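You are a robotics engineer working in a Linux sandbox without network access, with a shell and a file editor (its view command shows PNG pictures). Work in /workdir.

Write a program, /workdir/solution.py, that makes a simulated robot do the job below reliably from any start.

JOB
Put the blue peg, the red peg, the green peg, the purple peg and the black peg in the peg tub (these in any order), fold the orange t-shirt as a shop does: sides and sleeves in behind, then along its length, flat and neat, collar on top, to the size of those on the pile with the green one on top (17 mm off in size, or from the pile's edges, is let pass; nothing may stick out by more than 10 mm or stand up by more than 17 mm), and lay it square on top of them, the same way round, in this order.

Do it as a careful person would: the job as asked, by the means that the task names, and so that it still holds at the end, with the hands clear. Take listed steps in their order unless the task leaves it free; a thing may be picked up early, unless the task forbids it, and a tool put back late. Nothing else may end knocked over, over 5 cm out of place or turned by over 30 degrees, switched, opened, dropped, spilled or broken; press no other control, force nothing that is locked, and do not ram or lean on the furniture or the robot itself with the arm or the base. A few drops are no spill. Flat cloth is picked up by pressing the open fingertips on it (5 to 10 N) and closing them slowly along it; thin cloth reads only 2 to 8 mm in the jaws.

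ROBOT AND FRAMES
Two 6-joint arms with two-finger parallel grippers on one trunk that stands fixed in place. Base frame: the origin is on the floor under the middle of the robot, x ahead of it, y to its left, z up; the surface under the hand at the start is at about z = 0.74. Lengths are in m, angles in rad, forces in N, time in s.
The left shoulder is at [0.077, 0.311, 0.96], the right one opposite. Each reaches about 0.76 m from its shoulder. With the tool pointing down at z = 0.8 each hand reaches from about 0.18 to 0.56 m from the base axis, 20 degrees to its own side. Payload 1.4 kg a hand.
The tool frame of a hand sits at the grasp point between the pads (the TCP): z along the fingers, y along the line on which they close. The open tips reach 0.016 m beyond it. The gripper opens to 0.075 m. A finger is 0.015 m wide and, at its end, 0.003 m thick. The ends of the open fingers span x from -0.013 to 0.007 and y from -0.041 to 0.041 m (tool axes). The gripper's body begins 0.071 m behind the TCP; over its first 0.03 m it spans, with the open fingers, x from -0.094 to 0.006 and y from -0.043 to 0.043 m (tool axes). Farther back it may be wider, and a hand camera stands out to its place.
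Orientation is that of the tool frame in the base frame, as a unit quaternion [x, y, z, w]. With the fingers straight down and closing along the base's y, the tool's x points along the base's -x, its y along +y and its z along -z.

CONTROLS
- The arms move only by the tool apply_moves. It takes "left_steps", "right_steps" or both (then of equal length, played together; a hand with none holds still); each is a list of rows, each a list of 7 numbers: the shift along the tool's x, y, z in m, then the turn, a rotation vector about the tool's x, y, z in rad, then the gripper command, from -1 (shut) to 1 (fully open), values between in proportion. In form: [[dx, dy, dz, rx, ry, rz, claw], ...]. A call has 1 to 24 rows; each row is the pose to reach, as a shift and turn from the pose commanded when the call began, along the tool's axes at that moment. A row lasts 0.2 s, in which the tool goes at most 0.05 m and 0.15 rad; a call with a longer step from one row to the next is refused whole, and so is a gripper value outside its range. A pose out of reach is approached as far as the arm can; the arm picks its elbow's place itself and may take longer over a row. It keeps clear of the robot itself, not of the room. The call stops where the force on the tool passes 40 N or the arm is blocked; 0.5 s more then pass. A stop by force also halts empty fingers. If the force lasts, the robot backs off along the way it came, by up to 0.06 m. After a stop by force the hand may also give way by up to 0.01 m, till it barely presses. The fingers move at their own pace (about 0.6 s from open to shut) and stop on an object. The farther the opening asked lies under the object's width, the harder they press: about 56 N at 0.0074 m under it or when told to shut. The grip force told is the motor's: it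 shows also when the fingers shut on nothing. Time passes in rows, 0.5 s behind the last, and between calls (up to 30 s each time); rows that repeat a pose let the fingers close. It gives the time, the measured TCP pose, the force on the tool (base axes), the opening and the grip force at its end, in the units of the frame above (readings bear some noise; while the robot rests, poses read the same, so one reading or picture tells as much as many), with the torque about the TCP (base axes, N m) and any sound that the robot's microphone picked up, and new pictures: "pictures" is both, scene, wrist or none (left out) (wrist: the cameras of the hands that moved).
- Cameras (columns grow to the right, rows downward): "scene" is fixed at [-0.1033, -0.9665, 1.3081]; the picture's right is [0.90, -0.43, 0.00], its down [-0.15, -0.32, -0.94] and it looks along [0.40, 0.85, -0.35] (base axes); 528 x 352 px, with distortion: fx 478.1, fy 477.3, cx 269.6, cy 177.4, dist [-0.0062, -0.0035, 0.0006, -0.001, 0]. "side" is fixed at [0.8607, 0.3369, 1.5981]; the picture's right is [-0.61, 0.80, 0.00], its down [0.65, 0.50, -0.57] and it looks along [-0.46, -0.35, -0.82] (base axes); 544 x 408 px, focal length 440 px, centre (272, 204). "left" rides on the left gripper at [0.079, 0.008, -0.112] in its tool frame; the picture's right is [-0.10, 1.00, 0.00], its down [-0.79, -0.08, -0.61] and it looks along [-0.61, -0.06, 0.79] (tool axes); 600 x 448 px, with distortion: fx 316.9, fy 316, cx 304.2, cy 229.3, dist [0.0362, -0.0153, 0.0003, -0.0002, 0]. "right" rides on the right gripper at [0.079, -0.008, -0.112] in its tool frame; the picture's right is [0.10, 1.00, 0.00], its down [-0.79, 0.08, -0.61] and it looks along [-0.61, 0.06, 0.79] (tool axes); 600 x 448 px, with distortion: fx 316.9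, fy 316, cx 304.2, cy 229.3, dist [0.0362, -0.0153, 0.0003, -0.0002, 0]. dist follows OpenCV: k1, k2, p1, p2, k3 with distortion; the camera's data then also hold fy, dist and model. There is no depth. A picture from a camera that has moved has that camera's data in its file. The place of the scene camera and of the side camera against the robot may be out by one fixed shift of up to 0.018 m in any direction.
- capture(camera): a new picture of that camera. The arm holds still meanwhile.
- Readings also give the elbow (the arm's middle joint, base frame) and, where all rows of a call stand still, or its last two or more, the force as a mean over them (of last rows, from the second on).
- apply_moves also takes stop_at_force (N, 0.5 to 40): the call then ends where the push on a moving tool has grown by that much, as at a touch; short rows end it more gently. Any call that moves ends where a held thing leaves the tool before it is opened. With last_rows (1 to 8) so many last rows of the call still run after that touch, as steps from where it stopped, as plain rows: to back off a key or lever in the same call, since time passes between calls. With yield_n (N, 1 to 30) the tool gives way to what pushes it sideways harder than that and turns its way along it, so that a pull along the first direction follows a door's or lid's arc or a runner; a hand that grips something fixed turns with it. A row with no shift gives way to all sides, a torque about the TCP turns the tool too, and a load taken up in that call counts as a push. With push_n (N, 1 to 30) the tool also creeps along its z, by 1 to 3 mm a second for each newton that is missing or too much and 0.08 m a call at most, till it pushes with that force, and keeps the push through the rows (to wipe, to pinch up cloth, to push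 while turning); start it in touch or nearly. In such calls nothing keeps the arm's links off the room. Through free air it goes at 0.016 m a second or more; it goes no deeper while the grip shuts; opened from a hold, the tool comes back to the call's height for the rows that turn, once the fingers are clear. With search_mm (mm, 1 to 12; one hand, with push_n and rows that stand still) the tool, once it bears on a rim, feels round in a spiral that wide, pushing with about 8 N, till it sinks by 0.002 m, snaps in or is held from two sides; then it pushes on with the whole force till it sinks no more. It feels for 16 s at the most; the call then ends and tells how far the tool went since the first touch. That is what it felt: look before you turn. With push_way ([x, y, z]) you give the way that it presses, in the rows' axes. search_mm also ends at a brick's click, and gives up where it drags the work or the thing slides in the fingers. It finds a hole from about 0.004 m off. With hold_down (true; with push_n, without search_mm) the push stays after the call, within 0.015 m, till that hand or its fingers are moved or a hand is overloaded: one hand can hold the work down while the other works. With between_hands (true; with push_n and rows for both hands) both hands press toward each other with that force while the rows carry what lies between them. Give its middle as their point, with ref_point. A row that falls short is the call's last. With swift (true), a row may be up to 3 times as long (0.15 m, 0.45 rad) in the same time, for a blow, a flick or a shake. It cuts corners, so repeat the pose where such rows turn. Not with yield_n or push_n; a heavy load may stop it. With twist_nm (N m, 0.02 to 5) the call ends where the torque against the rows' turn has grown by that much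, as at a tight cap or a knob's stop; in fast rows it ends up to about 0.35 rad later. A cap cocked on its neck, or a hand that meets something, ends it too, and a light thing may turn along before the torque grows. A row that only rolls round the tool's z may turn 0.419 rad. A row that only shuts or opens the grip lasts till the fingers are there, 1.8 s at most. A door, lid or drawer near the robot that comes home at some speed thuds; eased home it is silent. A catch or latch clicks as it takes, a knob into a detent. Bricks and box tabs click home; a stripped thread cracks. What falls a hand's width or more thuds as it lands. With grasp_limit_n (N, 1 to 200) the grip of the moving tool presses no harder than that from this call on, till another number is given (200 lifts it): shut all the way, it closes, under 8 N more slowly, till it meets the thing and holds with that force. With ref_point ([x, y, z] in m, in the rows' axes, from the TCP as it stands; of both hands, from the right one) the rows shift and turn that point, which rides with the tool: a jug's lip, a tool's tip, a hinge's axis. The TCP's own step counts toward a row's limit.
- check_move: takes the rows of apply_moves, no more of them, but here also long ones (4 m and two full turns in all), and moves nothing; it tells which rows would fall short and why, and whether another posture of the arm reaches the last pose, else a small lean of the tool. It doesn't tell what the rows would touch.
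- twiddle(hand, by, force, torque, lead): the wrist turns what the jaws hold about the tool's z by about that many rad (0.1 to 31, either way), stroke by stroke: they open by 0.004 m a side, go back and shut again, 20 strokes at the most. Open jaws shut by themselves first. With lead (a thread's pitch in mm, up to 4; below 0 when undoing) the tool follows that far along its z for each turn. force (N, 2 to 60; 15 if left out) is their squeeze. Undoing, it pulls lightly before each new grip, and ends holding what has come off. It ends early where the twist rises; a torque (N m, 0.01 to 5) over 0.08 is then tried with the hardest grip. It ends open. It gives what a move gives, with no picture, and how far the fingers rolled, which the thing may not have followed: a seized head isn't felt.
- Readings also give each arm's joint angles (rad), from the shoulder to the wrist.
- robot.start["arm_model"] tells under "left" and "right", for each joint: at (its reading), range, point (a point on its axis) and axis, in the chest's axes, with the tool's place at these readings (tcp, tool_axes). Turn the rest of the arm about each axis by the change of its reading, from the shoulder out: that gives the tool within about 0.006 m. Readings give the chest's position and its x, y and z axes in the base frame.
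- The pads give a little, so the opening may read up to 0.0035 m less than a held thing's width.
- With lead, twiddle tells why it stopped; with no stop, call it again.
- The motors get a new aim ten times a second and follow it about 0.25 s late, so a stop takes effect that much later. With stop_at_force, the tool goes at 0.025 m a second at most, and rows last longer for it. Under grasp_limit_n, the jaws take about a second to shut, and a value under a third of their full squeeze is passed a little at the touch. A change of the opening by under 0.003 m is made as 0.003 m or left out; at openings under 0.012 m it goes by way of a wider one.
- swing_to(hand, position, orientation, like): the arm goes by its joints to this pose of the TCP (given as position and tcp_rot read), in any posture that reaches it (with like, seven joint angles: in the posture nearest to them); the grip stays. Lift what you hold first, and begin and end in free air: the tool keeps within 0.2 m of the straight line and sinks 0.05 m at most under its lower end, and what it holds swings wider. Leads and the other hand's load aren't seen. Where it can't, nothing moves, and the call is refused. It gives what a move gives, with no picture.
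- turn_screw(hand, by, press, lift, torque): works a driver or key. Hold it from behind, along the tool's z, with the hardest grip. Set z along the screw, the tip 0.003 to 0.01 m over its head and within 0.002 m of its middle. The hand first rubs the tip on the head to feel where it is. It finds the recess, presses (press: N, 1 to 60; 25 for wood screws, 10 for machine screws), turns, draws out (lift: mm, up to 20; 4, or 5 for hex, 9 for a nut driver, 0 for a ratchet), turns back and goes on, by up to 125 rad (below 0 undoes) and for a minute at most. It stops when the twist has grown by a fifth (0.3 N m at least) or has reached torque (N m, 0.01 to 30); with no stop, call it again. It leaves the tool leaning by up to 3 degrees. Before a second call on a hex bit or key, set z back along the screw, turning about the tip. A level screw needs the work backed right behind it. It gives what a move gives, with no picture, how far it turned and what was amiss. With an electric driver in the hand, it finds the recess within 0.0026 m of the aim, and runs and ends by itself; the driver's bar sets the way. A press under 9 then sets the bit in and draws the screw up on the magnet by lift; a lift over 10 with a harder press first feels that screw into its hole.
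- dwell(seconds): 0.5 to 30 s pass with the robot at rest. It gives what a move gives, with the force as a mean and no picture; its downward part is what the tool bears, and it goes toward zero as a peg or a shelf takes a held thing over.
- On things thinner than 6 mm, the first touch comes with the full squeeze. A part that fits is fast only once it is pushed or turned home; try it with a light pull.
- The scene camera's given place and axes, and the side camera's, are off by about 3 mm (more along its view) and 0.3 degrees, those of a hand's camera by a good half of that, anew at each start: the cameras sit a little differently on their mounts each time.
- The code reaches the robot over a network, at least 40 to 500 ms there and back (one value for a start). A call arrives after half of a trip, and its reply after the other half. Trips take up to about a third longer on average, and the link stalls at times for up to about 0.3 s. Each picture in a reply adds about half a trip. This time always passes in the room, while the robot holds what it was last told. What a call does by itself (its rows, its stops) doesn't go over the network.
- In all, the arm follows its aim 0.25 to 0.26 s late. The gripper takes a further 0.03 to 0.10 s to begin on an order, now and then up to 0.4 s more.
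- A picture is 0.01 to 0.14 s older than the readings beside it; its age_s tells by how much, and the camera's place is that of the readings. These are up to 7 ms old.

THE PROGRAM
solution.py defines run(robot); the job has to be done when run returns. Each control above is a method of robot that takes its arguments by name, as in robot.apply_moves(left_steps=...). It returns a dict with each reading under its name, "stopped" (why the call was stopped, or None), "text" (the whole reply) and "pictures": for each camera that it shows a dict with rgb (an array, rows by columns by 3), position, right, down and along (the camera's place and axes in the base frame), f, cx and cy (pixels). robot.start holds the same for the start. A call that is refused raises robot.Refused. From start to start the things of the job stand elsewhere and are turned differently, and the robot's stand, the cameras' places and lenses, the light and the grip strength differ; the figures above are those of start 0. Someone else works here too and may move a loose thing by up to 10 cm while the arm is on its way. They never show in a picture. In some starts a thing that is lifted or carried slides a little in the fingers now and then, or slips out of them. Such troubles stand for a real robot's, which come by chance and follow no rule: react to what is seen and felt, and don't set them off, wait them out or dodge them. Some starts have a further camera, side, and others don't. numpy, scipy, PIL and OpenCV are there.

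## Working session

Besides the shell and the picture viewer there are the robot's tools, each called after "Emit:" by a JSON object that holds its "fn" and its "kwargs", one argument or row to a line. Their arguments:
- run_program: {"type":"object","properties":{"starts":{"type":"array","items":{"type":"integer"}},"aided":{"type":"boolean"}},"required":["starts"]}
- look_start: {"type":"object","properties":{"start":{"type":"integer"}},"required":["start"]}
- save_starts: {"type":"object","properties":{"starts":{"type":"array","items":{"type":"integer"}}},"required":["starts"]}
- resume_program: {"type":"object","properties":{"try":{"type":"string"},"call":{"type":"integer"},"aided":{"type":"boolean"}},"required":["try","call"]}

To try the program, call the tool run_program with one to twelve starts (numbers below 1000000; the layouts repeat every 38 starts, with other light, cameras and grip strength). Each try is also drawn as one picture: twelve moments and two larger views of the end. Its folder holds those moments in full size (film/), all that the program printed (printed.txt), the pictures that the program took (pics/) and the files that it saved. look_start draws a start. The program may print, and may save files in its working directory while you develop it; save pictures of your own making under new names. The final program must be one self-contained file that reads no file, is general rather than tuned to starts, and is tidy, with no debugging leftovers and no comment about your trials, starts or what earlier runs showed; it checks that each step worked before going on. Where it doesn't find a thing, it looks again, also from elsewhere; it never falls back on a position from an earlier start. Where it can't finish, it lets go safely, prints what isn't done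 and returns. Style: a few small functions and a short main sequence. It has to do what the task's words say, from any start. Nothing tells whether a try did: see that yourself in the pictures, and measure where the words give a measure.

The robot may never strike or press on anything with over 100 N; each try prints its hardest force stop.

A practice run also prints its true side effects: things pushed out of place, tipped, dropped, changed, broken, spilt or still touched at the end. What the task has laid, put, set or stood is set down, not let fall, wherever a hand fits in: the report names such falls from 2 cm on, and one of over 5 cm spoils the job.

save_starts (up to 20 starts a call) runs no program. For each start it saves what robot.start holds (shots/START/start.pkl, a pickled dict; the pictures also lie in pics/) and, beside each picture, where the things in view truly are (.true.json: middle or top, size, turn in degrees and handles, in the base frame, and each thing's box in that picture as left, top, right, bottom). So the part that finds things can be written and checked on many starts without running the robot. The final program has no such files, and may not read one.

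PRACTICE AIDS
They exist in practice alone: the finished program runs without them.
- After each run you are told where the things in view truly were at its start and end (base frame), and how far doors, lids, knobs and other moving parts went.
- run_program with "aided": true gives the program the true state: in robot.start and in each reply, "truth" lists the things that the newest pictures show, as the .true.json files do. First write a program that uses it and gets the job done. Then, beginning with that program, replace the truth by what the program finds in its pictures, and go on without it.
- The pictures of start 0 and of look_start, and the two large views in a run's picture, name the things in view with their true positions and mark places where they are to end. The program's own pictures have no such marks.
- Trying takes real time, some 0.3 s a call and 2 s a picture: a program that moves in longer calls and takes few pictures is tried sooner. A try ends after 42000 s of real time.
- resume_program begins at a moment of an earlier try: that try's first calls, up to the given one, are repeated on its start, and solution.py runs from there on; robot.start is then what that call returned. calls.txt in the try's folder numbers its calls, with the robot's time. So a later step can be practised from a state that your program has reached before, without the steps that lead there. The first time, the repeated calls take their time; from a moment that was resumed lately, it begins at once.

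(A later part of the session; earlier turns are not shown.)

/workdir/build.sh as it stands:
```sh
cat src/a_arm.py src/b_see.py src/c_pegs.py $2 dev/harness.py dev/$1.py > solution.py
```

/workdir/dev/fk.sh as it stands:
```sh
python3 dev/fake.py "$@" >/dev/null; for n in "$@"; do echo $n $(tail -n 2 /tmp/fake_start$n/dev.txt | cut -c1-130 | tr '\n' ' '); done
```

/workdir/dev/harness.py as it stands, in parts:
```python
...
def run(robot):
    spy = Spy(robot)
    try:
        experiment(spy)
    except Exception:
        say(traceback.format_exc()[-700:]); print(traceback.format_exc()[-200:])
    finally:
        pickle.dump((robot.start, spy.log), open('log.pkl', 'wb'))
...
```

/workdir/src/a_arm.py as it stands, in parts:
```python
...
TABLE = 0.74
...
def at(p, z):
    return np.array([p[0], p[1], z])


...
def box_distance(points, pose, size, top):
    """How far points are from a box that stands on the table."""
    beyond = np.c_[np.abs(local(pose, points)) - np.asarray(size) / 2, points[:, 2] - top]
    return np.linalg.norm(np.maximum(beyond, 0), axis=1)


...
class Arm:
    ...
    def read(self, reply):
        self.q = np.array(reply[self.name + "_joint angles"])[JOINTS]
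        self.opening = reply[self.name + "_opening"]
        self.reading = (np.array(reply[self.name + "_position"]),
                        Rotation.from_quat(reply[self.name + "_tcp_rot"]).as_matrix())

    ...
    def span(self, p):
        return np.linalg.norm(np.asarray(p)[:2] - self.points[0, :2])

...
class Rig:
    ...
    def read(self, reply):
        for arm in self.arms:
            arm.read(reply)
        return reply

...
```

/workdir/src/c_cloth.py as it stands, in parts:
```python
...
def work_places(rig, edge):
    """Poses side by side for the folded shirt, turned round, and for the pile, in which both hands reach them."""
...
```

```bash
cd /workdir; cat src/c_cloth.py
```

```text
# ---------------------------------------------------------------- handling cloth

P = dict(hem_line=0.089, tip_line=0.097, high=0.27, lend=0.405, side_gap=0.034, hem_gap=0.034, fold_gap=0.045, down=0.022, sweep=0.04)
PACKET = np.array([0.229, 0.189])
PILE_TOP = TABLE + 0.042
NARROW = 0.016                                  # with this opening the fingers hide little of a picture
BESIDE = 0.007                                  # how far beside an edge the outer fingertip is set down


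def retry(step, times=3):
    """Repeats a step that fails."""
    for _ in range(times - 1):
        try:
            return step()
        except Failed as e:
            note(None, "RETRY", e)
    return step()


def stance(arm, p, yaw, side=0, tilt=0, least=-25):
    """The hand's orientation nearest to a wanted one (in degrees) with which it reaches a place and the air above it."""
    options = [(abs(t - tilt - 1) + 2 * abs(turn) + 1.5 * abs(lean), t, turn, lean)
               for t, turn, lean in product(range(least, 56, 5), (0, -12, 12, -25, 25), (0, -10, 10, -20, 20, -35, 35))]
    for _, t, turn, lean in sorted(options):
        R = pointing(yaw + rad(turn), rad(t), rad(side + lean))
        if arm.reaches(p, R) and arm.reaches(p + 0.02 * UP - 0.02 * R[:, 2], R):
            return R
    raise Failed(f"the place {np.round(p[:2], 2)} is out of the {arm.name} arm's reach")


def hover(rig, arm, p, R, z):
    """The shirt's outline, taken to lie at the height z, from just above a place that the hand is going to touch."""
    rig.go(arm, p + 0.03 * UP - 0.03 * R[:, 2], R, OPEN)
    pic = rig.look(arm)
    return pic.ground(pic.cloth, z)


def touch(rig, hands, gap, press, rise):
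    """Sets the open fingertips of one hand or both down from a small height and presses them on."""
    for arm, (p, R) in hands.items():
        if np.linalg.norm(arm.goal()[0] - p) > 0.12:
            rig.go(arm, p + (rise + 0.015) * UP - 0.02 * R[:, 2], R, gap)
    for arm, (p, R) in hands.items():
        arm.line(p + rise * UP, R, gap, pace=0.02)
    rig.settle(*hands)
    for arm, (p, R) in hands.items():
        arm.line(p, R, pace=0.008).stay(press=press)
    rig.play()
    for arm in hands:
        note(rig, "touch", arm=arm, snap=len(hands) > 1)


def holding(arms, least=0.0008):
    return all(least < arm.opening < 0.015 for arm in arms)


def let_go(rig, arms, onward, gap=0.02, sweep=0.025):
    """Opens the fingers and strokes what they held flat."""
    for arm in arms:
        p = arm.goal()[0]
        arm.line(p + 0.004 * onward, gap=gap).line(p + 0.008 * onward).line(p + sweep * onward + 0.006 * UP, pace=0.01)
        arm.line(p + (sweep + 0.005) * onward + 0.04 * UP)
    rig.play()


def put_down(rig):
    """Lowers whatever the hands still hold, and opens them."""
    for arm in rig.arms:
        p = arm.goal()[0]
        if arm.gap == 0 and arm.opening > 0.0008:
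            tops = [box[2] for box in rig.obstacles.values() if box[2] < TRAVEL and box_distance(at(p, 0)[None], *box)[0] < 0.03]
            with suppress(Failed):
                arm.line(at(p, max([TABLE, *tops]) + 0.02), pace=0.015)
    rig.play()
    for arm in rig.arms:
        if arm.gap == 0:
            arm.stay(3, gap=0.04)
    rig.play()


def pinch(rig, hands, inward, gap, rise, least):
    """Pinches edges up: one fingertip goes down beside the edge and closes on the other, which holds the cloth."""
    across = {arm: at(R[:, 1], 0) * np.sign(R[:, 1] @ inward) for arm, (_, R) in hands.items()}
    inner = {arm: edge + (gap - BESIDE) * across[arm] for arm, (edge, _) in hands.items()}
    touch(rig, {arm: (inner[arm] - gap / 2 * across[arm], hands[arm][1]) for arm in hands}, gap, 4.0, rise)
    for i, width in enumerate([*np.linspace(gap, 0.013, int((gap - 0.013) / 0.007) + 2)[1:], 0, 0, 0]):
        for arm in hands:
            arm.step(inner[arm] - max(width / 2, 0.002) * across[arm], hands[arm][1], width, 4.0 - 0.4 * (i % 2))
    done = rig.play()
    for arm in hands:
        note(rig, "shut", arm=arm, snap=len(hands) > 1)
    if not (done and holding(hands, least)):
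        let_go(rig, hands, -inward)
        raise Failed("the shirt could not be pinched")


def drag(rig, start, end, spot, z, press):
    """Presses the open fingertips on a spot of a thing and slides that from one pose to another; gives the pose aimed at."""
    arm, turn, options = rig.right, end[2] - start[2], []
    first, last = placed(start, spot, z), placed(end, spot, z)

    def tilts(p, yaw):
        return [t for t in rad(sorted(range(-25, 56, 5), key=abs))
                if arm.reaches(p, pointing(yaw, t)) and arm.reaches(p + 0.03 * UP, pointing(yaw, t))]

    for off in rad(np.arange(-60, 61, 12)):
        yaw = (arm.bearing(first) + arm.bearing(last) - turn) / 2 + off
        options += [(abs(a) + abs(b) + 0.1 * abs(off), yaw, a, b) for a, b in product(tilts(first, yaw)[:1], tilts(last, yaw + turn)[:1])]
    if abs(turn) > 1 and min(options, default=[1])[0] > 0.6:
        return drag(rig, start, np.r_[end[:2], start[2] + turn / 3], spot, z, press)
    if not options:
        raise Failed(f"the way from {np.round(start[:2], 2)} to {np.round(end[:2], 2)} is out of reach")
    _, yaw, a, b = min(options)
    touch(rig, {arm: (first, pointing(yaw, a))}, OPEN, press, 0.016 if z < TABLE + 0.01 else 0.03)
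    for s in np.linspace(0, 1, int(max(np.linalg.norm(last - first) / 0.012, abs(turn) / 0.08)) + 2)[1:]:
        arm.step(placed(start + s * (end - start), spot, z), pointing(yaw + 1.025 * s * turn, a + s * (b - a)), press=press)
    arm.stay(press=0.9 * press)
    if rig.play():
        note(rig, "lag", arm=arm)
        with suppress(Failed):
            arm.line(last + at(last - arm.pose()[0], 0), press=press, pace=0.008).stay(press=0.9 * press)
        rig.play()
    note(rig, "dragged", last - arm.pose()[0], arm=arm)
    here = at(arm.pose()[0], z)
    arm.line(here).line(here + 0.03 * UP)
    rig.play()
    return end


class Hold:
    """Both hands pinch the end of the folded shirt that lies away from its collar."""

    def __init__(self, rig, pose, outline, z, gap):
        self.rig, self.grips, self.offsets = rig, {}, {}
        end, ahead, hands = np.percentile(outline[:, 0], 3), heading(pose[2]), {}

        def grip(points, side):
            v = edge_at(points, end + 0.05, side) - 0.022
            return median(points[(np.abs(side * points[:, 1] - v) < 0.012) & (np.abs(points[:, 0] - end) < 0.04), 0]), side * v

        for arm in (rig.right, rig.left):
            side = self.side(arm, pose)
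            u, v = grip(outline, side)
            p = placed(pose, (u, v), z + 0.001)
            R = self.facing(arm, p + 0.012 * ahead, pose, 4)
            seen = placed(pose, grip(local(pose, hover(rig, arm, p + 0.012 * ahead + 0.01 * UP, R, z + 0.005)), side), p[2])
            note(rig, "grip", arm.name, np.array([u, v]), "offset", seen - p)
            if np.linalg.norm(seen - p) > 0.025:
                raise Failed("the shirt has moved")
            self.grips[arm], self.offsets[arm], hands[arm] = (u + gap - BESIDE, side * v), seen - p, (seen, R)
        self.u = np.mean([u for u, _ in self.grips.values()])
        pinch(rig, hands, ahead, gap, 0.028, 0.002)

    @staticmethod
    def side(arm, frame):
        return arm.side * np.sign(np.cos(frame[2]))

    def facing(self, arm, p, frame, lean):
        """The hand points to the shirt's middle line, leaning out of the other hand's way."""
        side = self.side(arm, frame)
        return stance(arm, p, frame[2] - side * np.pi / 2, side * lean, 25, 25)

    def carry(self, frame, *ways):
        """Takes the hands through some (place along a frame, height, slope in degrees at which the cloth hangs from them)."""
        for u, z, slope in ways:
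            cos, sin = heading(rad(slope))[:2]
            ends = {arm: placed(frame, (u + (depth - self.u) * cos, self.side(arm, frame) * v), z - (depth - self.u) * sin) + self.offsets[arm]
                    for arm, (depth, v) in self.grips.items()}
            count = int(max(np.linalg.norm(p - arm.goal()[0]) for arm, p in ends.items()) / 0.016) + 1
            for arm, p in ends.items():
                (p0, R0), R = arm.goal(), self.facing(arm, p, frame, 5 + 17 * cos)
                for s in np.arange(1, count + 1) / count:
                    arm.step(p0 + s * (p - p0), blend(R0, R, s))
        done = self.rig.play()
        for arm in self.grips:
            note(self.rig, "carried", done, arm=arm, snap=True)
        return done


# ---------------------------------------------------------------- folding the shirt

ALONG = 0.02, 0.34                              # how far from the hem the fold lines are given
RIM_POINTS = np.vstack([np.linspace(a, b, int(np.linalg.norm(b - a) / 0.005) + 2) for a, b in zip(OUTLINE, np.roll(OUTLINE, -1, 0))])


def see_shirt(rig, shirt, known):
    """The shirt's pose, found by a known part of its outline, and its whole outline in that frame."""
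    rig.park(rig.left)
    for _ in range(3):
        pics = [rig.overlook(rig.right, placed(shirt, (0.22, 0.11 * side)), 0.39, -side * rad(75), NARROW) for side in (1, -1)]
        points = np.vstack([pic.ground(pic.cloth, TABLE + 0.004) for pic in pics])
        before, shirt = shirt, align(known, points, shirt)
        note(rig, "shirt", shirt, shirt - before, pics=pics)
        if np.linalg.norm(shirt[:2] - before[:2]) < 0.04:
            break
    return shirt, local(shirt, points)


def bring_near(rig, shirt, outline, edge, too_far):
    """Slides the shirt, as far as there is room, till it is within easy reach; gives its new pose, or None if it stays."""
    rim = placed(shirt, outline[::15])
    hem = min(rim[:, 0])

    def room(shift):
        return min(box_distance(rim + shift, *rig.obstacles[name]).min() for name in ("pile", "tub"))

    def cost(shift):
        overhang = max(min(edge + 0.01, hem), 0.245) - hem - shift[0]
        return (max(too_far(shift), 0) + 0.2 * np.linalg.norm(shift) + 0.015 * shift.any()
                + 3 * max(overhang, 0) + 3 * max(least - room(shift), 0))

    least = min(0.04, room(0))
    shift = min((np.array([x, y, 0]) / 100 for x, y in product(range(-12, 10), range(-14, 21))), key=cost)
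    note(rig, "slide", shift, "edge", edge, "room", room(0), room(shift), "far", too_far(0 * shift), too_far(shift))
    if not shift.any():
        return None
    right, left = edge_at(outline, 0.13, -1), edge_at(outline, 0.13, 1)
    way = local((0, 0, shirt[2]), shift / np.linalg.norm(shift))
    lead = min(0.15, ((left + right) / 2 - 0.06) / (abs(way[1]) + 1e-6))
    return drag(rig, shirt, shirt + shift, (0.23, 0.4 * (left - right)) + lead * way, CLOTH, 3.0)


def fold_corner(rig, shirt, side, guess, corner, lines, least):
    """Pinches the outline near a guess and lays it over the fold line, as the given corner of the open shirt or as it lies."""
    arm, inward, gap = rig.right, -side * heading(shirt[2] + np.pi / 2), P["side_gap"]
    outward, within, along, slack = (135, 0.04, 0.02, 0.01) if guess[0] < 0.07 else (76, 0.07, -0.003, 0.006)
    guess = placed(shirt, np.multiply(guess, [1, side]), CLOTH)
    points = hover(rig, arm, guess, stance(arm, guess + 0.015 * inward, shirt[2], -4 * side), CLOTH)
    points = points[np.linalg.norm(points - guess, axis=1) < within]
    if len(points) < 10:
        raise Failed("a corner of the shirt is not where it should be")
    seen = points[np.argsort(points @ heading(shirt[2] + side * rad(outward)))[-3:]].mean(0)
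    corner = local(shirt, seen) * [1, side] if corner is None else corner
    line = np.interp(corner[0], ALONG, lines)
    note(rig, "corner", side, corner, "line", line, "off", local(shirt, seen) - local(shirt, guess))
    place = at(seen, TABLE + 0.001) + along * heading(shirt[2])
    R0 = stance(arm, place + 0.012 * inward, shirt[2], -4 * side)
    pinch(rig, {arm: (place, R0)}, inward, gap, 0.016, least)
    start, flap = arm.goal()[0], max(corner[1] + BESIDE - gap - line, 0.015)
    end = placed(shirt, (corner[0] + along, side * (line - flap + slack)), TABLE + (0.02 if side > 0 and flap > 0.1 else 0.012))
    R1 = stance(arm, end, shirt[2], 15 * side)
    for a in np.linspace(0, np.pi, int(np.linalg.norm(end - start) / 0.015) + 2)[1:]:
        share = 0.3 * (1 - np.cos(a)) + 0.4 * a / np.pi
        arm.line(start + share * (end - start) + 0.7 * flap * np.sin(a) * UP, blend(R0, R1, share))
    if not rig.play() and holding([arm]):
        arm.line(end, R1, pace=0.015)
        rig.play()
    note(rig, "laid", arm=arm)
    let_go(rig, [arm], inward)


def sticking_out(outline, side, lines):
    """What is left to fold on one side, as (where it lies, which corner of the open shirt it is, if known)."""
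    points = outline * [1, side]
    out = points[points[:, 1] > np.interp(points[:, 0], ALONG, lines) + 0.022]
    sleeve = out[out[:, 0] > 0.2]
    if len(out) < 15:
        return []
    if (np.linalg.norm(out - HALF[0], axis=1) < 0.015).any() and (sleeve[:, 1] > 0.22).any():
        return [(HALF[0], HALF[0]), ((0.315, 0.245), HALF[3])]
    tip = sleeve[sleeve[:, 1].argmax()] if len(sleeve) > 15 else out[(out @ [-0.4, 1]).argmax()]
    return [(tip, HALF[0] if tip[0] < 0.07 else HALF[3] if tip[1] > 0.2 else None)]


def fold_side(rig, shirt, outline, side, edge):
    """Folds one side and its sleeve in, then whatever still sticks out; the second side makes up the width."""
    lines, sleeves = np.array([P["hem_line"], P["tip_line"]]), [(0.32, 0.25), (0.32, 0.25 * side)]
    known = RIM_POINTS[RIM_POINTS[:, 1] > -0.04] if side < 0 else outline[outline[:, 1] < 0.06]
    moved = bring_near(rig, shirt, outline, edge, lambda shift: max(rig.right.span(p + shift) for p in placed(shirt, sleeves)) - 0.63)
    if moved is not None:
        shirt, outline = see_shirt(rig, moved, known)
    if side > 0:
        off = np.array([edge_at(outline, 0.07, -1), edge_at(outline, 0.31, -1)]) - lines + [0, 0.003]
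        lines -= np.clip(0.65 * off, -0.015, 0.012)
        note(rig, "right edge off", off)
    for attempt in range(7):
        jobs = sticking_out(outline, side, lines)
        if not jobs:
            return shirt, outline
        try:
            for job in jobs:
                fold_corner(rig, shirt, side, *job, lines, 0.0015 if attempt < 2 else 0.0008)
        except Failed as e:
            note(rig, "RETRY", e)
        shirt, outline = see_shirt(rig, shirt, known)
    raise Failed("a side of the shirt would not stay folded in")


def centred(shirt, outline):
    """The frame along the middle of the shirt with its sides folded, and the outline in it."""
    stations = np.array([0.04, 0.13, 0.22, 0.31, 0.39])
    right, left = (np.array([edge_at(outline, u, side) for u in stations]) for side in (-1, 1))
    slope, middle = np.polyfit(stations, (left - right) / 2, 1)
    note(None, "strip", right, left, "length", np.percentile(outline[:, 0], [3, 99.5]))
    return np.r_[placed(shirt, (0, middle))[:2], shirt[2] + slope], local((0, middle, slope), outline)


def fold_length(rig, strip, outline, edge):
    """Lifts the hem with both hands, which draws the shirt nearer, and lays it on the shoulders; gives the packet's rough pose."""
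    fold = max(edge + 0.04, 0.27)
    moved = bring_near(rig, strip, outline, edge, lambda shift: rig.left.span((fold + 0.17, strip[1] + shift[1] + 0.07)) - 0.58)

    def take():
        pose, rim = centred(*see_shirt(rig, strip if moved is None else moved, outline))
        return pose, rim, Hold(rig, pose, rim, TABLE, P["hem_gap"])

    strip, outline, hold = retry(take)
    back = hold.u + fold - 0.04 - strip[0]
    hold.carry(strip, (hold.u + 0.02, TABLE + 0.1, 70), (back, TABLE + P["high"], 85))
    hold.carry(strip, (back + 0.03, TABLE + 0.17, 110), (back + 0.12, TABLE + 0.1, 140))
    pic = rig.look(rig.right)
    guess = np.r_[placed(strip, (fold - 0.22 - strip[0], 0))[:2], strip[2]]
    base = align(outline[(outline[:, 0] > 0.3) & (outline[:, 1] < 0.07)], pic.ground(pic.cloth, TABLE + 0.004) - hold.offsets[rig.right], guess, 0.02)
    note(rig, "base", local(guess, placed(base, (0.4, 0))) - (0.4, 0), base[2] - guess[2], pics=[pic])
    end = P["lend"] + 0.005 - hold.u
    hold.carry(base, (end - 0.02, TABLE + 0.04, 170), (end, TABLE + 0.025, 180))
    rig.settle(*rig.arms, within=0.004)
    let_go(rig, rig.arms, heading(base[2]))
    return np.r_[placed(base, (0.34, 0))[:2], base[2]]


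# ---------------------------------------------------------------- onto the pile

def find_pile(rig, places):
    """The pose of the pile's top shirt, from straight above it."""
    rig.obstacles.pop("pile", None)
    pile = search(rig, rig.right, "pile with the green t-shirt", see_pile, places)
    again = see_pile(rig.overlook(rig.right, pile, 0.4, pile[2] - np.pi / 2, NARROW))
    pile = pile if again is None else again
    rig.obstacles["pile"] = pile, PACKET, PILE_TOP
    note(rig, "pile", pile, truth="green")
    return pile


def see_packet(rig, guess, z):
    """Pose (middle, heading to the collar), size and outline of the folded shirt that lies on the height z."""
    rig.park(rig.left)
    for _ in range(3):
        pic = rig.overlook(rig.right, guess, 0.355 + z - TABLE, wrap(guess[2], np.pi) + (np.pi / 2 if z == TABLE else -np.pi / 2), NARROW)
        if len(pic.cloth) < 100:
            raise Failed("the folded shirt was not found")
        box = fit_box(pic, pic.cloth[::2], z + np.array([0.004, 0.016]))
        points = pic.ground(pic.cloth, z + 0.012)
        before, (guess, size) = guess, frame_round(points, guess[2] + wrap(box[0][2] - guess[2], np.pi / 2))
        note(rig, "packet", guess, size, "fit", box[1], box[2], pics=[pic], truth="orange")
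        if np.linalg.norm(guess[:2] - before[:2]) < 0.025:
            break
    return guess, size, local(guess, points)


def move_to(rig, see, pose, goal, z, within):
    """Slides a folded thing, with the fingertips pressed on it at the height z, till it is seen near a goal."""
    for attempt in range(4):
        if np.linalg.norm(pose[:2] - goal[:2]) < within + 0.003 * attempt and abs(pose[2] - goal[2]) < 8 * within + 0.03 * attempt:
            return pose
        far = max(pose, goal, key=rig.right.span)
        spot = local((0, 0, far[2]), -np.clip(rig.right.span(far) - 0.53, 0, 0.055) * heading(rig.right.bearing(far)))
        pose = see(drag(rig, pose, goal, spot, z, 5.5))
    if np.linalg.norm(pose[:2] - goal[:2]) > 0.04 or abs(pose[2] - goal[2]) > rad(22):
        raise Failed(f"a folded shirt could not be slid to {np.round(goal[:2], 2)}")
    return pose


def work_places(rig, edge):
    """Poses side by side for the folded shirt, turned round, and for the pile, in which both hands reach them."""
    def cost(p):
        tub = np.linalg.norm(p - rig.obstacles["tub"][0][:2])
        return p[0] - p[1] + 5 * max(0.25 - tub, 0) + 5 * max(rig.right.span(p) - 0.46, 0)

    x, y = min(np.array(list(product(max(edge + 0.115, 0.335) + np.arange(0, 0.06, 0.01), np.arange(-0.2, 0.01, 0.01)))), key=cost)
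    return np.array([x, y, np.pi]), np.array([max(edge + 0.125, 0.39), y - 0.235, 0.0])


def lay_on_pile(rig, packet, z, pile):
    """Lifts the folded shirt by its fold and lays it on the pile, collar end first; gives its pose and size there."""
    def take():
        pose, size, outline = see_packet(rig, packet, z)
        return pose, size[0] / 2, Hold(rig, pose, outline, z, P["fold_gap"])

    packet, half, hold = retry(take)
    hang = half - hold.u + 0.005
    top = PILE_TOP + hang + 0.03
    hold.carry(packet, (hold.u + 0.003, z + 0.05, 30), (-0.02, top, 90))
    hold.carry(pile, (half, top, 80), (half - 0.005, top - 0.055, 75))
    hold.carry(pile, (half - 0.07, PILE_TOP + 0.6 * hang, 50), (hold.u + 0.03, PILE_TOP + 0.05, 20), (hold.u, PILE_TOP + P["down"], 0))
    rig.settle(*rig.arms, within=0.003)
    for arm in rig.arms:
        note(rig, "down", arm=arm)
    let_go(rig, rig.arms, -heading(pile[2]), 0.025, P["sweep"])
    return see_packet(rig, pile, PILE_TOP)[:2]


def stack(rig, packet, edge):
    """Brings the pile within reach of both hands, lays the folded shirt over onto it, and slides it back."""
    turned, near = work_places(rig, edge)
    packet = move_to(rig, lambda guess: see_packet(rig, guess, TABLE)[0], see_packet(rig, packet, TABLE)[0], turned, TABLE + 0.015, 0.02)
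    home = pile = find_pile(rig, [rig.obstacles["pile"][0]])
    see, top = lambda guess: find_pile(rig, [guess, home]), PILE_TOP
    try:
        pile = move_to(rig, see, pile, near, top, 0.018)
        note(rig, "probe", probe(rig, pile))
        save(rig, "near", packet=packet, pile=pile, home=home)
        aim, z = np.r_[placed(pile, (0, 0.003))[:2], pile[2]], TABLE
        for attempt in range(3):
            packet, size = lay_on_pile(rig, packet, z, aim)
            see, top, z = lambda guess: see_packet(rig, guess, PILE_TOP)[0], PILE_TOP + 0.018, PILE_TOP
            u, v = np.abs(local(aim, packet))
            note(rig, "LAID", local(aim, packet), np.degrees(packet[2] - aim[2]), size)
            if max(u, v + 0.1 * abs(packet[2] - aim[2])) < P.get("good", 0.008) + 0.002 * attempt:
                break
    finally:
        put_down(rig)
        rig.park(rig.left)
        move_to(rig, see, see(pile), home, top, 0.027)
```

```bash
cd /workdir; python3 - <<'E'
import re
s=open('src/c_cloth.py').read()
old=s[s.index('def work_places'):s.index('def lay_on_pile')]
new='''def work_places(rig, edge):
    """Poses side by side for the folded shirt, turned round, and for the pile, in which both hands reach them."""
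    def cost(p):
        room = box_distance(at(p, TABLE)[None], *rig.obstacles["tub"])[0]
        return p[0] - p[1] + 5 * max(0.16 - room, 0) + 5 * max(rig.right.span(p) - 0.46, 0)

    x, y = min(np.array(list(product(max(edge + 0.1, 0.335) + np.arange(0, 0.06, 0.01), np.arange(-0.2, 0.01, 0.01)))), key=cost)
    return np.array([x, y, np.pi]), np.array([max(edge + 0.105, 0.385), y - 0.225, 0.0])


'''
s=s.replace(old,new)
open('src/c_cloth.py','w').write(s)
E
sh build.sh x9 src/c_cloth.py; cat dev/fake.py; time sh dev/fk.sh 30 33 6 13 22 26
```

```text
"""Kinematic stand-in for the robot, to catch slips in the code before a real try."""
import sys, pickle, json, glob, os, numpy as np
from scipy.spatial.transform import Rotation
src=open('/workdir/solution.py').read(); G={}; exec(compile(src,'solution.py','exec'),G); cv2=G['cv2']
class Fake:
    class Refused(Exception): pass
    def __init__(s,n):
        s.start=pickle.load(open(f'/workdir/shots/{n%38}/start.pkl','rb')); T={}
        for f in glob.glob(f'/workdir/shots/{n%38}/pics/*.true.json'):
            for t in json.load(open(f))['things']: T[t['name']]=t
        s.T=T; c=np.array(T['orange t-shirt']['own_corners'])[:,:2]; v=(c[1]-c[0])+(c[2]-c[3]); s.sh=np.r_[(c[0]+c[1])/2,G['angle'](v)-np.pi/2]
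        s.edge=min(s.sh[0]-0.03,0.29); s.pile=np.r_[s.sh[:2]+[0.18,-0.43],0.1] if 'folded green t-shirt' not in T else np.r_[T['folded green t-shirt']['centre'][:2],np.radians(T['folded green t-shirt']['yaw']+90)]; s.shape=G['RIM_POINTS'][::3].copy(); s.holds=0; s.shut=False; s.peg=None
        s.arms={h:G['Arm'](s.start,h,{}) for h in('left','right')}; s.r={k:v for k,v in s.start.items() if k!='pictures'}; s.r['text']=''; s.r['stopped']=None
        s.loc={h:G['Picture'](s.start['pictures'][h],s.arms[h]).mount for h in s.arms}; s.hand={h:np.load(f'/workdir/dev/hand_{h}.npy') for h in s.arms}
    def apply_moves(s,**kw):
        for h,a in s.arms.items():
            rows=kw.get(h+'_steps')
            if rows is None: continue
            assert 1<=len(rows)<=24; p0,R0=a.command; last=np.zeros(3),np.eye(3)
            for r in rows:
                d,R=np.array(r[:3]),G['rot'](r[3:6]); assert np.linalg.norm(d-last[0])<=0.05 and np.linalg.norm(G['rotvec'](last[1].T@R))<=0.15 and -1<=r[6]<=1; last=d,R
                p,R=p0+R0@d,R0@R; old=a.goal()[0]; q=a.solve(p+R@G['TIP'],R,-0.05); a.aim=a.aim if q is None else q; tip=a.goal()[0]
                if q is None: print('miss',h,p)
                if h=='right':
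                    if r[6]==1 and s.old is not None: s.pressed(old,tip,s.old,R)
                    s.old=R
                    if s.shut and r[6]>-1: s.released(tip)
                    s.shut=r[6]==-1
                    if s.holds==4 and s.shut and tip[2]>0.97 and not hasattr(s,'slid'): s.slid=1; s.sh[0]=tip[0]-0.027-0.18; s.shape[:,0]=np.maximum(s.shape[:,0],0.22)
                else:
                    if r[6]==-1 and not s.peg and tip[2]<0.77 and s.holds<4: s.peg=min([n for n in s.T if 'tub' not in n and 'peg' in n],key=lambda n:np.linalg.norm(np.array(s.T[n]['centre'])-tip)); s.T.pop(s.peg)
                    if r[6]>-1: s.peg=None
            a.command=p,R; q=np.zeros(7); a.q=a.aim; q[G['JOINTS']]=a.aim-(G['RIG'].__dict__[h].trail*G['DEAD_BAND']+G['RIG'].__dict__[h].bias)
            s.r.update({h+'_joint angles':list(q),h+'_position':list(p),h+'_tcp_rot':list(Rotation.from_matrix(R).as_quat()),h+'_opening':max(0.021 if h=='left' and s.holds<4 else 0.004,(r[6]+1)*0.0375)}); n=len(rows)
            a.q=q[G['JOINTS']]
        s.r['t']+=0.2*n+0.8
        return dict(s.r)
    def check_move(s,**kw): return dict(text='')
    old=None
    def pressed(s,a,b,Ra,Rb):
        da=G['wrap'](G['angle'](Rb[:,1])-G['angle'](Ra[:,1])) if s.holds>=5 else 0
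        def move(p): p[:2]=b[:2]+(G['rot']([0,0,da])@np.r_[p[:2]-a[:2],0])[:2]; p[2]+=da
        z=max(a[2],b[2])
        if (np.abs(G['local'](s.pile,a))<[0.11,0.09]).all():
            if z<(0.808 if s.holds>5 else 0.79):
                move(s.pile)
                if s.holds>5: move(s.sh)
        elif z<(0.762 if s.holds==5 else 0.748): move(s.sh)
    def released(s,tip):
        s.holds+=1
        if s.holds==2: s.shape[:,1]=np.maximum(s.shape[:,1],-0.093)
        if s.holds==4: s.shape[:,1]=np.minimum(s.shape[:,1],0.093)
        if s.holds==5: s.shape[:,0]=np.maximum(s.shape[:,0],0.225)
        if s.holds>=6: s.sh=np.r_[G['placed'](s.pile,(-0.339+(0.015 if s.holds==6 else 0),0))[:2],s.pile[2]]
    def capture(s,camera):
        d=dict(s.start['pictures'][camera]); a=s.arms[camera]; tip,R=a.chain(a.q)[:2]; c,C=tip+R@s.loc[camera][0],R@s.loc[camera][1]
        d.update(position=c,right=C[:,0],down=C[:,1],along=C[:,2]); pic=G['Picture'](d,a)
        im=np.zeros((448,600,3),np.uint8); im[:]=(110,100,90)
        def poly(pts,col):
            L=(pts-c)@C
            if L[:,2].max()<0.03: return
            pts=np.vstack([np.linspace(p,q,30 if len(pts)<9 else 2) for p,q in zip(pts,np.roll(pts,-1,0))]); L=(pts-c)@C; L=L[L[:,2]>0.02]; f=L[:,:2]/L[:,2:]; r2=np.minimum((f**2).sum(1,keepdims=True),2)
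            uv=f*(1+pic.dist[0]*r2+pic.dist[1]*r2**2)*pic.K.diagonal()[:2]+pic.K[:2,2]
            cv2.fillPoly(im,[np.int32(np.clip(uv,-9000,9000)*8)],col,cv2.LINE_AA,3)
        B=np.array([[-.5,-.5],[.5,-.5],[.5,.5],[-.5,.5]]); pl=G['placed']
        poly(pl((s.edge+0.4,-0.2,0),B*[0.8,1.6]),(210,205,195)); poly(pl(s.pile,B*[0.22,0.18],0.772),(80,150,90)); poly(pl(s.pile,B*[0.04,0.05]-[0.04,0],0.78),(220,190,80))
        poly(pl(s.sh,s.shape,0.742 if s.holds<6 else 0.79),(200,100,40))
        for n,t in s.T.items():
            if 'tub' in n:
                for z in np.linspace(0.74,0.8,12): poly(pl((*t.get('top',t.get('centre'))[:2],np.radians(t['yaw'])),B*0.122,z),(190,165,20))
            elif 'peg' in n:
                for z in (0.741,0.748,0.755): poly(pl((*t['centre'][:2],np.radians(t['yaw'])),B*[0.076,0.024],z),dict(blue=(30,70,170),red=(170,30,35),green=(20,120,60),purple=(110,50,150),black=(30,30,30))[n.split()[0]])
        if s.r[camera+'_opening']<0.03: cv2.fillPoly(im,[np.int32([[270,205],[330,205],[440,380],[460,447],[140,447],[160,380]])],(20,20,20))
        else: im[s.hand[camera]&(np.arange(448)>170)[:,None]&(np.abs(np.arange(600)-300)<270)]=20
        d['rgb']=im
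        return {'pictures':{camera:d},'stopped':None}
init=G['Rig'].__init__
def hook(self,robot): init(self,robot); G['RIG']=self
G['Rig'].__init__=hook
P0=dict(G.get('P',{}))
for n in map(int,sys.argv[1:]):
    G.get('P',{}).update(P0)
    d=f'/tmp/fake_start{n}'; os.system(f'rm -rf {d}; mkdir -p {d}'); os.chdir(d); f=Fake(n); G['run'](f); print(n,'t',round(f.r['t']))
30 [536.6| 9] #280 packet [ 0.5199 -0.6766 0.0821] [0.2249 0.1858] fit [0.2094 0.1794] 0.0001 [540.6| 9] FINISHED
33 Failed: the pile with the green t-shirt was not found
6 [527.8| 25] #284 packet [ 0.382 -0.7071 0.0948] [0.2249 0.1857] fit [0.2113 0.1784] 0.0002 [531.0| 25] FINISHED
13 [533.2| 34] #281 packet [ 0.3899 -0.7024 0.0925] [0.2248 0.186 ] fit [0.211 0.1783] 0.0002 [536.4| 34] FINISHED
22 [522.2| 43] #273 packet [ 0.3718 -0.6322 0.0804] [0.2245 0.1857] fit [0.2116 0.1805] 0.0001 [525.8| 43] FINISHED
26 [526.4| 51] #282 packet [ 0.398 -0.7287 0.0946] [0.2248 0.1859] fit [0.2109 0.1777] 0.0002 [529.6| 51] FINISHED
real	0m51.605s
user	0m56.313s
sys	0m0.569s
```

```bash
cd /workdir; tail -n 25 /tmp/fake_start33/dev.txt | cut -c1-220
```

```text
[421.0|  16] #212 grip right [-0.1104  0.0688] offset [ 0.0042 -0.0039  0.    ]
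[424.6|  16] #214 grip left [-0.1105 -0.0691] offset [0.0029 0.0069 0.    ]
[427.6|  16] #216 touch err [ -6.7  -3.7 -11.9] tilt 25 Fz 0.3 open 0.038 grip 0.1
[427.6|  16] #217 touch err [-13.7  12.5 -20.6] tilt 22 Fz 0.1 open 0.038 grip 0.1
[429.8|  16] #219 shut err [ -6.5  -3.7 -11. ] tilt 25 Fz 0.3 open 0.004 grip 0.1
[429.8|  16] #220 shut err [-13.5  12.8 -19.8] tilt 22 Fz 0.1 open 0.004 grip 0.1
[434.6|  16] #222 carried True err [ 0.1 -0.  -0. ] tilt 29 Fz 0.3 open 0.004 grip 0.1
[434.6|  16] #223 carried True err [ 0.1 -0.  -0. ] tilt 40 Fz 0.1 open 0.004 grip 0.1
[464.2|  17] (spy)
    ~~~~~~~~~~^^^^^
  File "solution.py", line 1281, in experiment
    stack(rig, packet, edge)
    ~~~~~^^^^^^^^^^^^^^^^^^^
  File "solution.py", line 1181, in stack
    move_to(rig, see, see(pile), home, top, 0.027)
                      ~~~^^^^^^
  File "solution.py", line 1165, in <lambda>
    see, top = lambda guess: find_pile(rig, [guess, home]), PILE_TOP
                             ~~~~~~~~~^^^^^^^^^^^^^^^^^^^^
  File "solution.py", line 1094, in find_pile
    pile = search(rig, rig.right, "pile with the green t-shirt", see_pile, places)
  File "solution.py", line 634, in search
    raise Failed(f"the {name} was not found")
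Failed: the pile with the green t-shirt was not found
```

```bash
cd /workdir; sed -i "s/say(traceback.format_exc()\[-700:\])/say([l for l in traceback.format_exc().split('\\\\n') if l.startswith('Failed')], traceback.format_exc()[-700:])/" dev/harness.py; grep -n "format_exc" dev/harness.py; sh build.sh x9 src/c_cloth.py; sh dev/fk.sh 33; grep -v "touch\|shut\|carried" /tmp/fake_start33/dev.txt | tail -n 40 | cut -c1-250
```

```text
52:        say([l for l in traceback.format_exc().split('\n') if l.startswith('Failed')], traceback.format_exc()[-700:]); print(traceback.format_exc()[-200:])
33 Failed: the pile with the green t-shirt was not found
[273.8|   5] saved strip call 139
[273.8|   5] #139 slide [0.   0.17 0.  ] edge 0.2977 room 0.2137 0.0439 far 0.1355 0.0124
[282.8|   5] #143 lag err [ -6.3  -2.  -10.8] tilt 9 Fz 0.3 open 0.075 grip 0.1
[284.0|   5] #144 dragged [-0.0001 -0.      0.0111] err [ -6.2  -2.  -11.1] tilt 9 Fz 0.3 open 0.075 grip 0.1
[297.8|   5] #150 shirt [ 0.3264 -0.158  -0.0115] [-0.0025  0.      0.    ]
[297.8|   5] #150 strip [0.0922 0.0931 0.0931 0.0933 0.0934] [0.0946 0.0945 0.0948 0.0948 0.0943] length [0.0006 0.4504]
[301.0|   5] #152 grip right [ 0.0007 -0.0713] offset [-0.001  -0.0025  0.    ]
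[306.0|   5] #154 grip left [0.0015 0.0715] offset [-0.0012  0.0039  0.    ]
[320.0|   6] #168 base [ 0.0095 -0.0011] -0.0031
[324.2|   6] saved packet call 172
[330.8|   6] #175 packet [ 0.4633 -0.1619 -0.0135] [0.221  0.1826] fit [0.2089 0.1798] 0.0001
[352.4|   6] #181 lag err [ -9.8  -1.5 -10.3] tilt 2 Fz 0.3 open 0.075 grip 0.1
[353.8|   6] #182 dragged [0.0002 0.     0.0109] err [-10.   -1.5 -10.8] tilt 2 Fz 0.3 open 0.075 grip 0.1
[357.4|   6] #185 packet [ 0.3906 -0.1482  3.2319] [0.2212 0.1827] fit [0.2089 0.1797] 0.0002
[365.8|   6] #190 pile [ 0.5099 -0.7556  0.099 ]
[379.8|   6] #195 lag err [-2.8 -0.9 -7.6] tilt 1 Fz 0.3 open 0.075 grip 0.1
[381.0|   6] #196 dragged [0.     0.     0.0078] err [-2.8 -0.9 -7.7] tilt 1 Fz 0.3 open 0.075 grip 0.1
[398.4|   6] #203 pile [ 0.4028 -0.3753  0.0046]
[409.6|   7] #207 probe [-0.1103 -0.0885 -0.1104  0.0892]
[409.6|   7] saved near call 207
[418.4|   7] #210 packet [ 0.3903 -0.1481  3.2315] [0.221  0.1826] fit [0.2089 0.1798] 0.0002
[421.0|   7] #212 grip right [-0.1104  0.0688] offset [ 0.0042 -0.0039  0.    ]
[424.6|   7] #214 grip left [-0.1105 -0.0691] offset [0.0029 0.0069 0.    ]
[464.2|   7] ["Failed: the place [ 0.52 -0.3 ] is out of the left arm's reach", 'Failed: the pile with the green t-shirt was not found'] (spy)
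    ~~~~~~~~~~^^^^^
  File "solution.py", line 1281, in experiment
    stack(rig, packet, edge)
    ~~~~~^^^^^^^^^^^^^^^^^^^
  File "solution.py", line 1181, in stack
    move_to(rig, see, see(pile), home, top, 0.027)
                      ~~~^^^^^^
  File "solution.py", line 1165, in <lambda>
    see, top = lambda guess: find_pile(rig, [guess, home]), PILE_TOP
                             ~~~~~~~~~^^^^^^^^^^^^^^^^^^^^
  File "solution.py", line 1094, in find_pile
    pile = search(rig, rig.right, "pile with the green t-shirt", see_pile, places)
  File "solution.py", line 634, in search
    raise Failed(f"the {name} was not found")
Failed: the pile with the green t-shirt was not found
```

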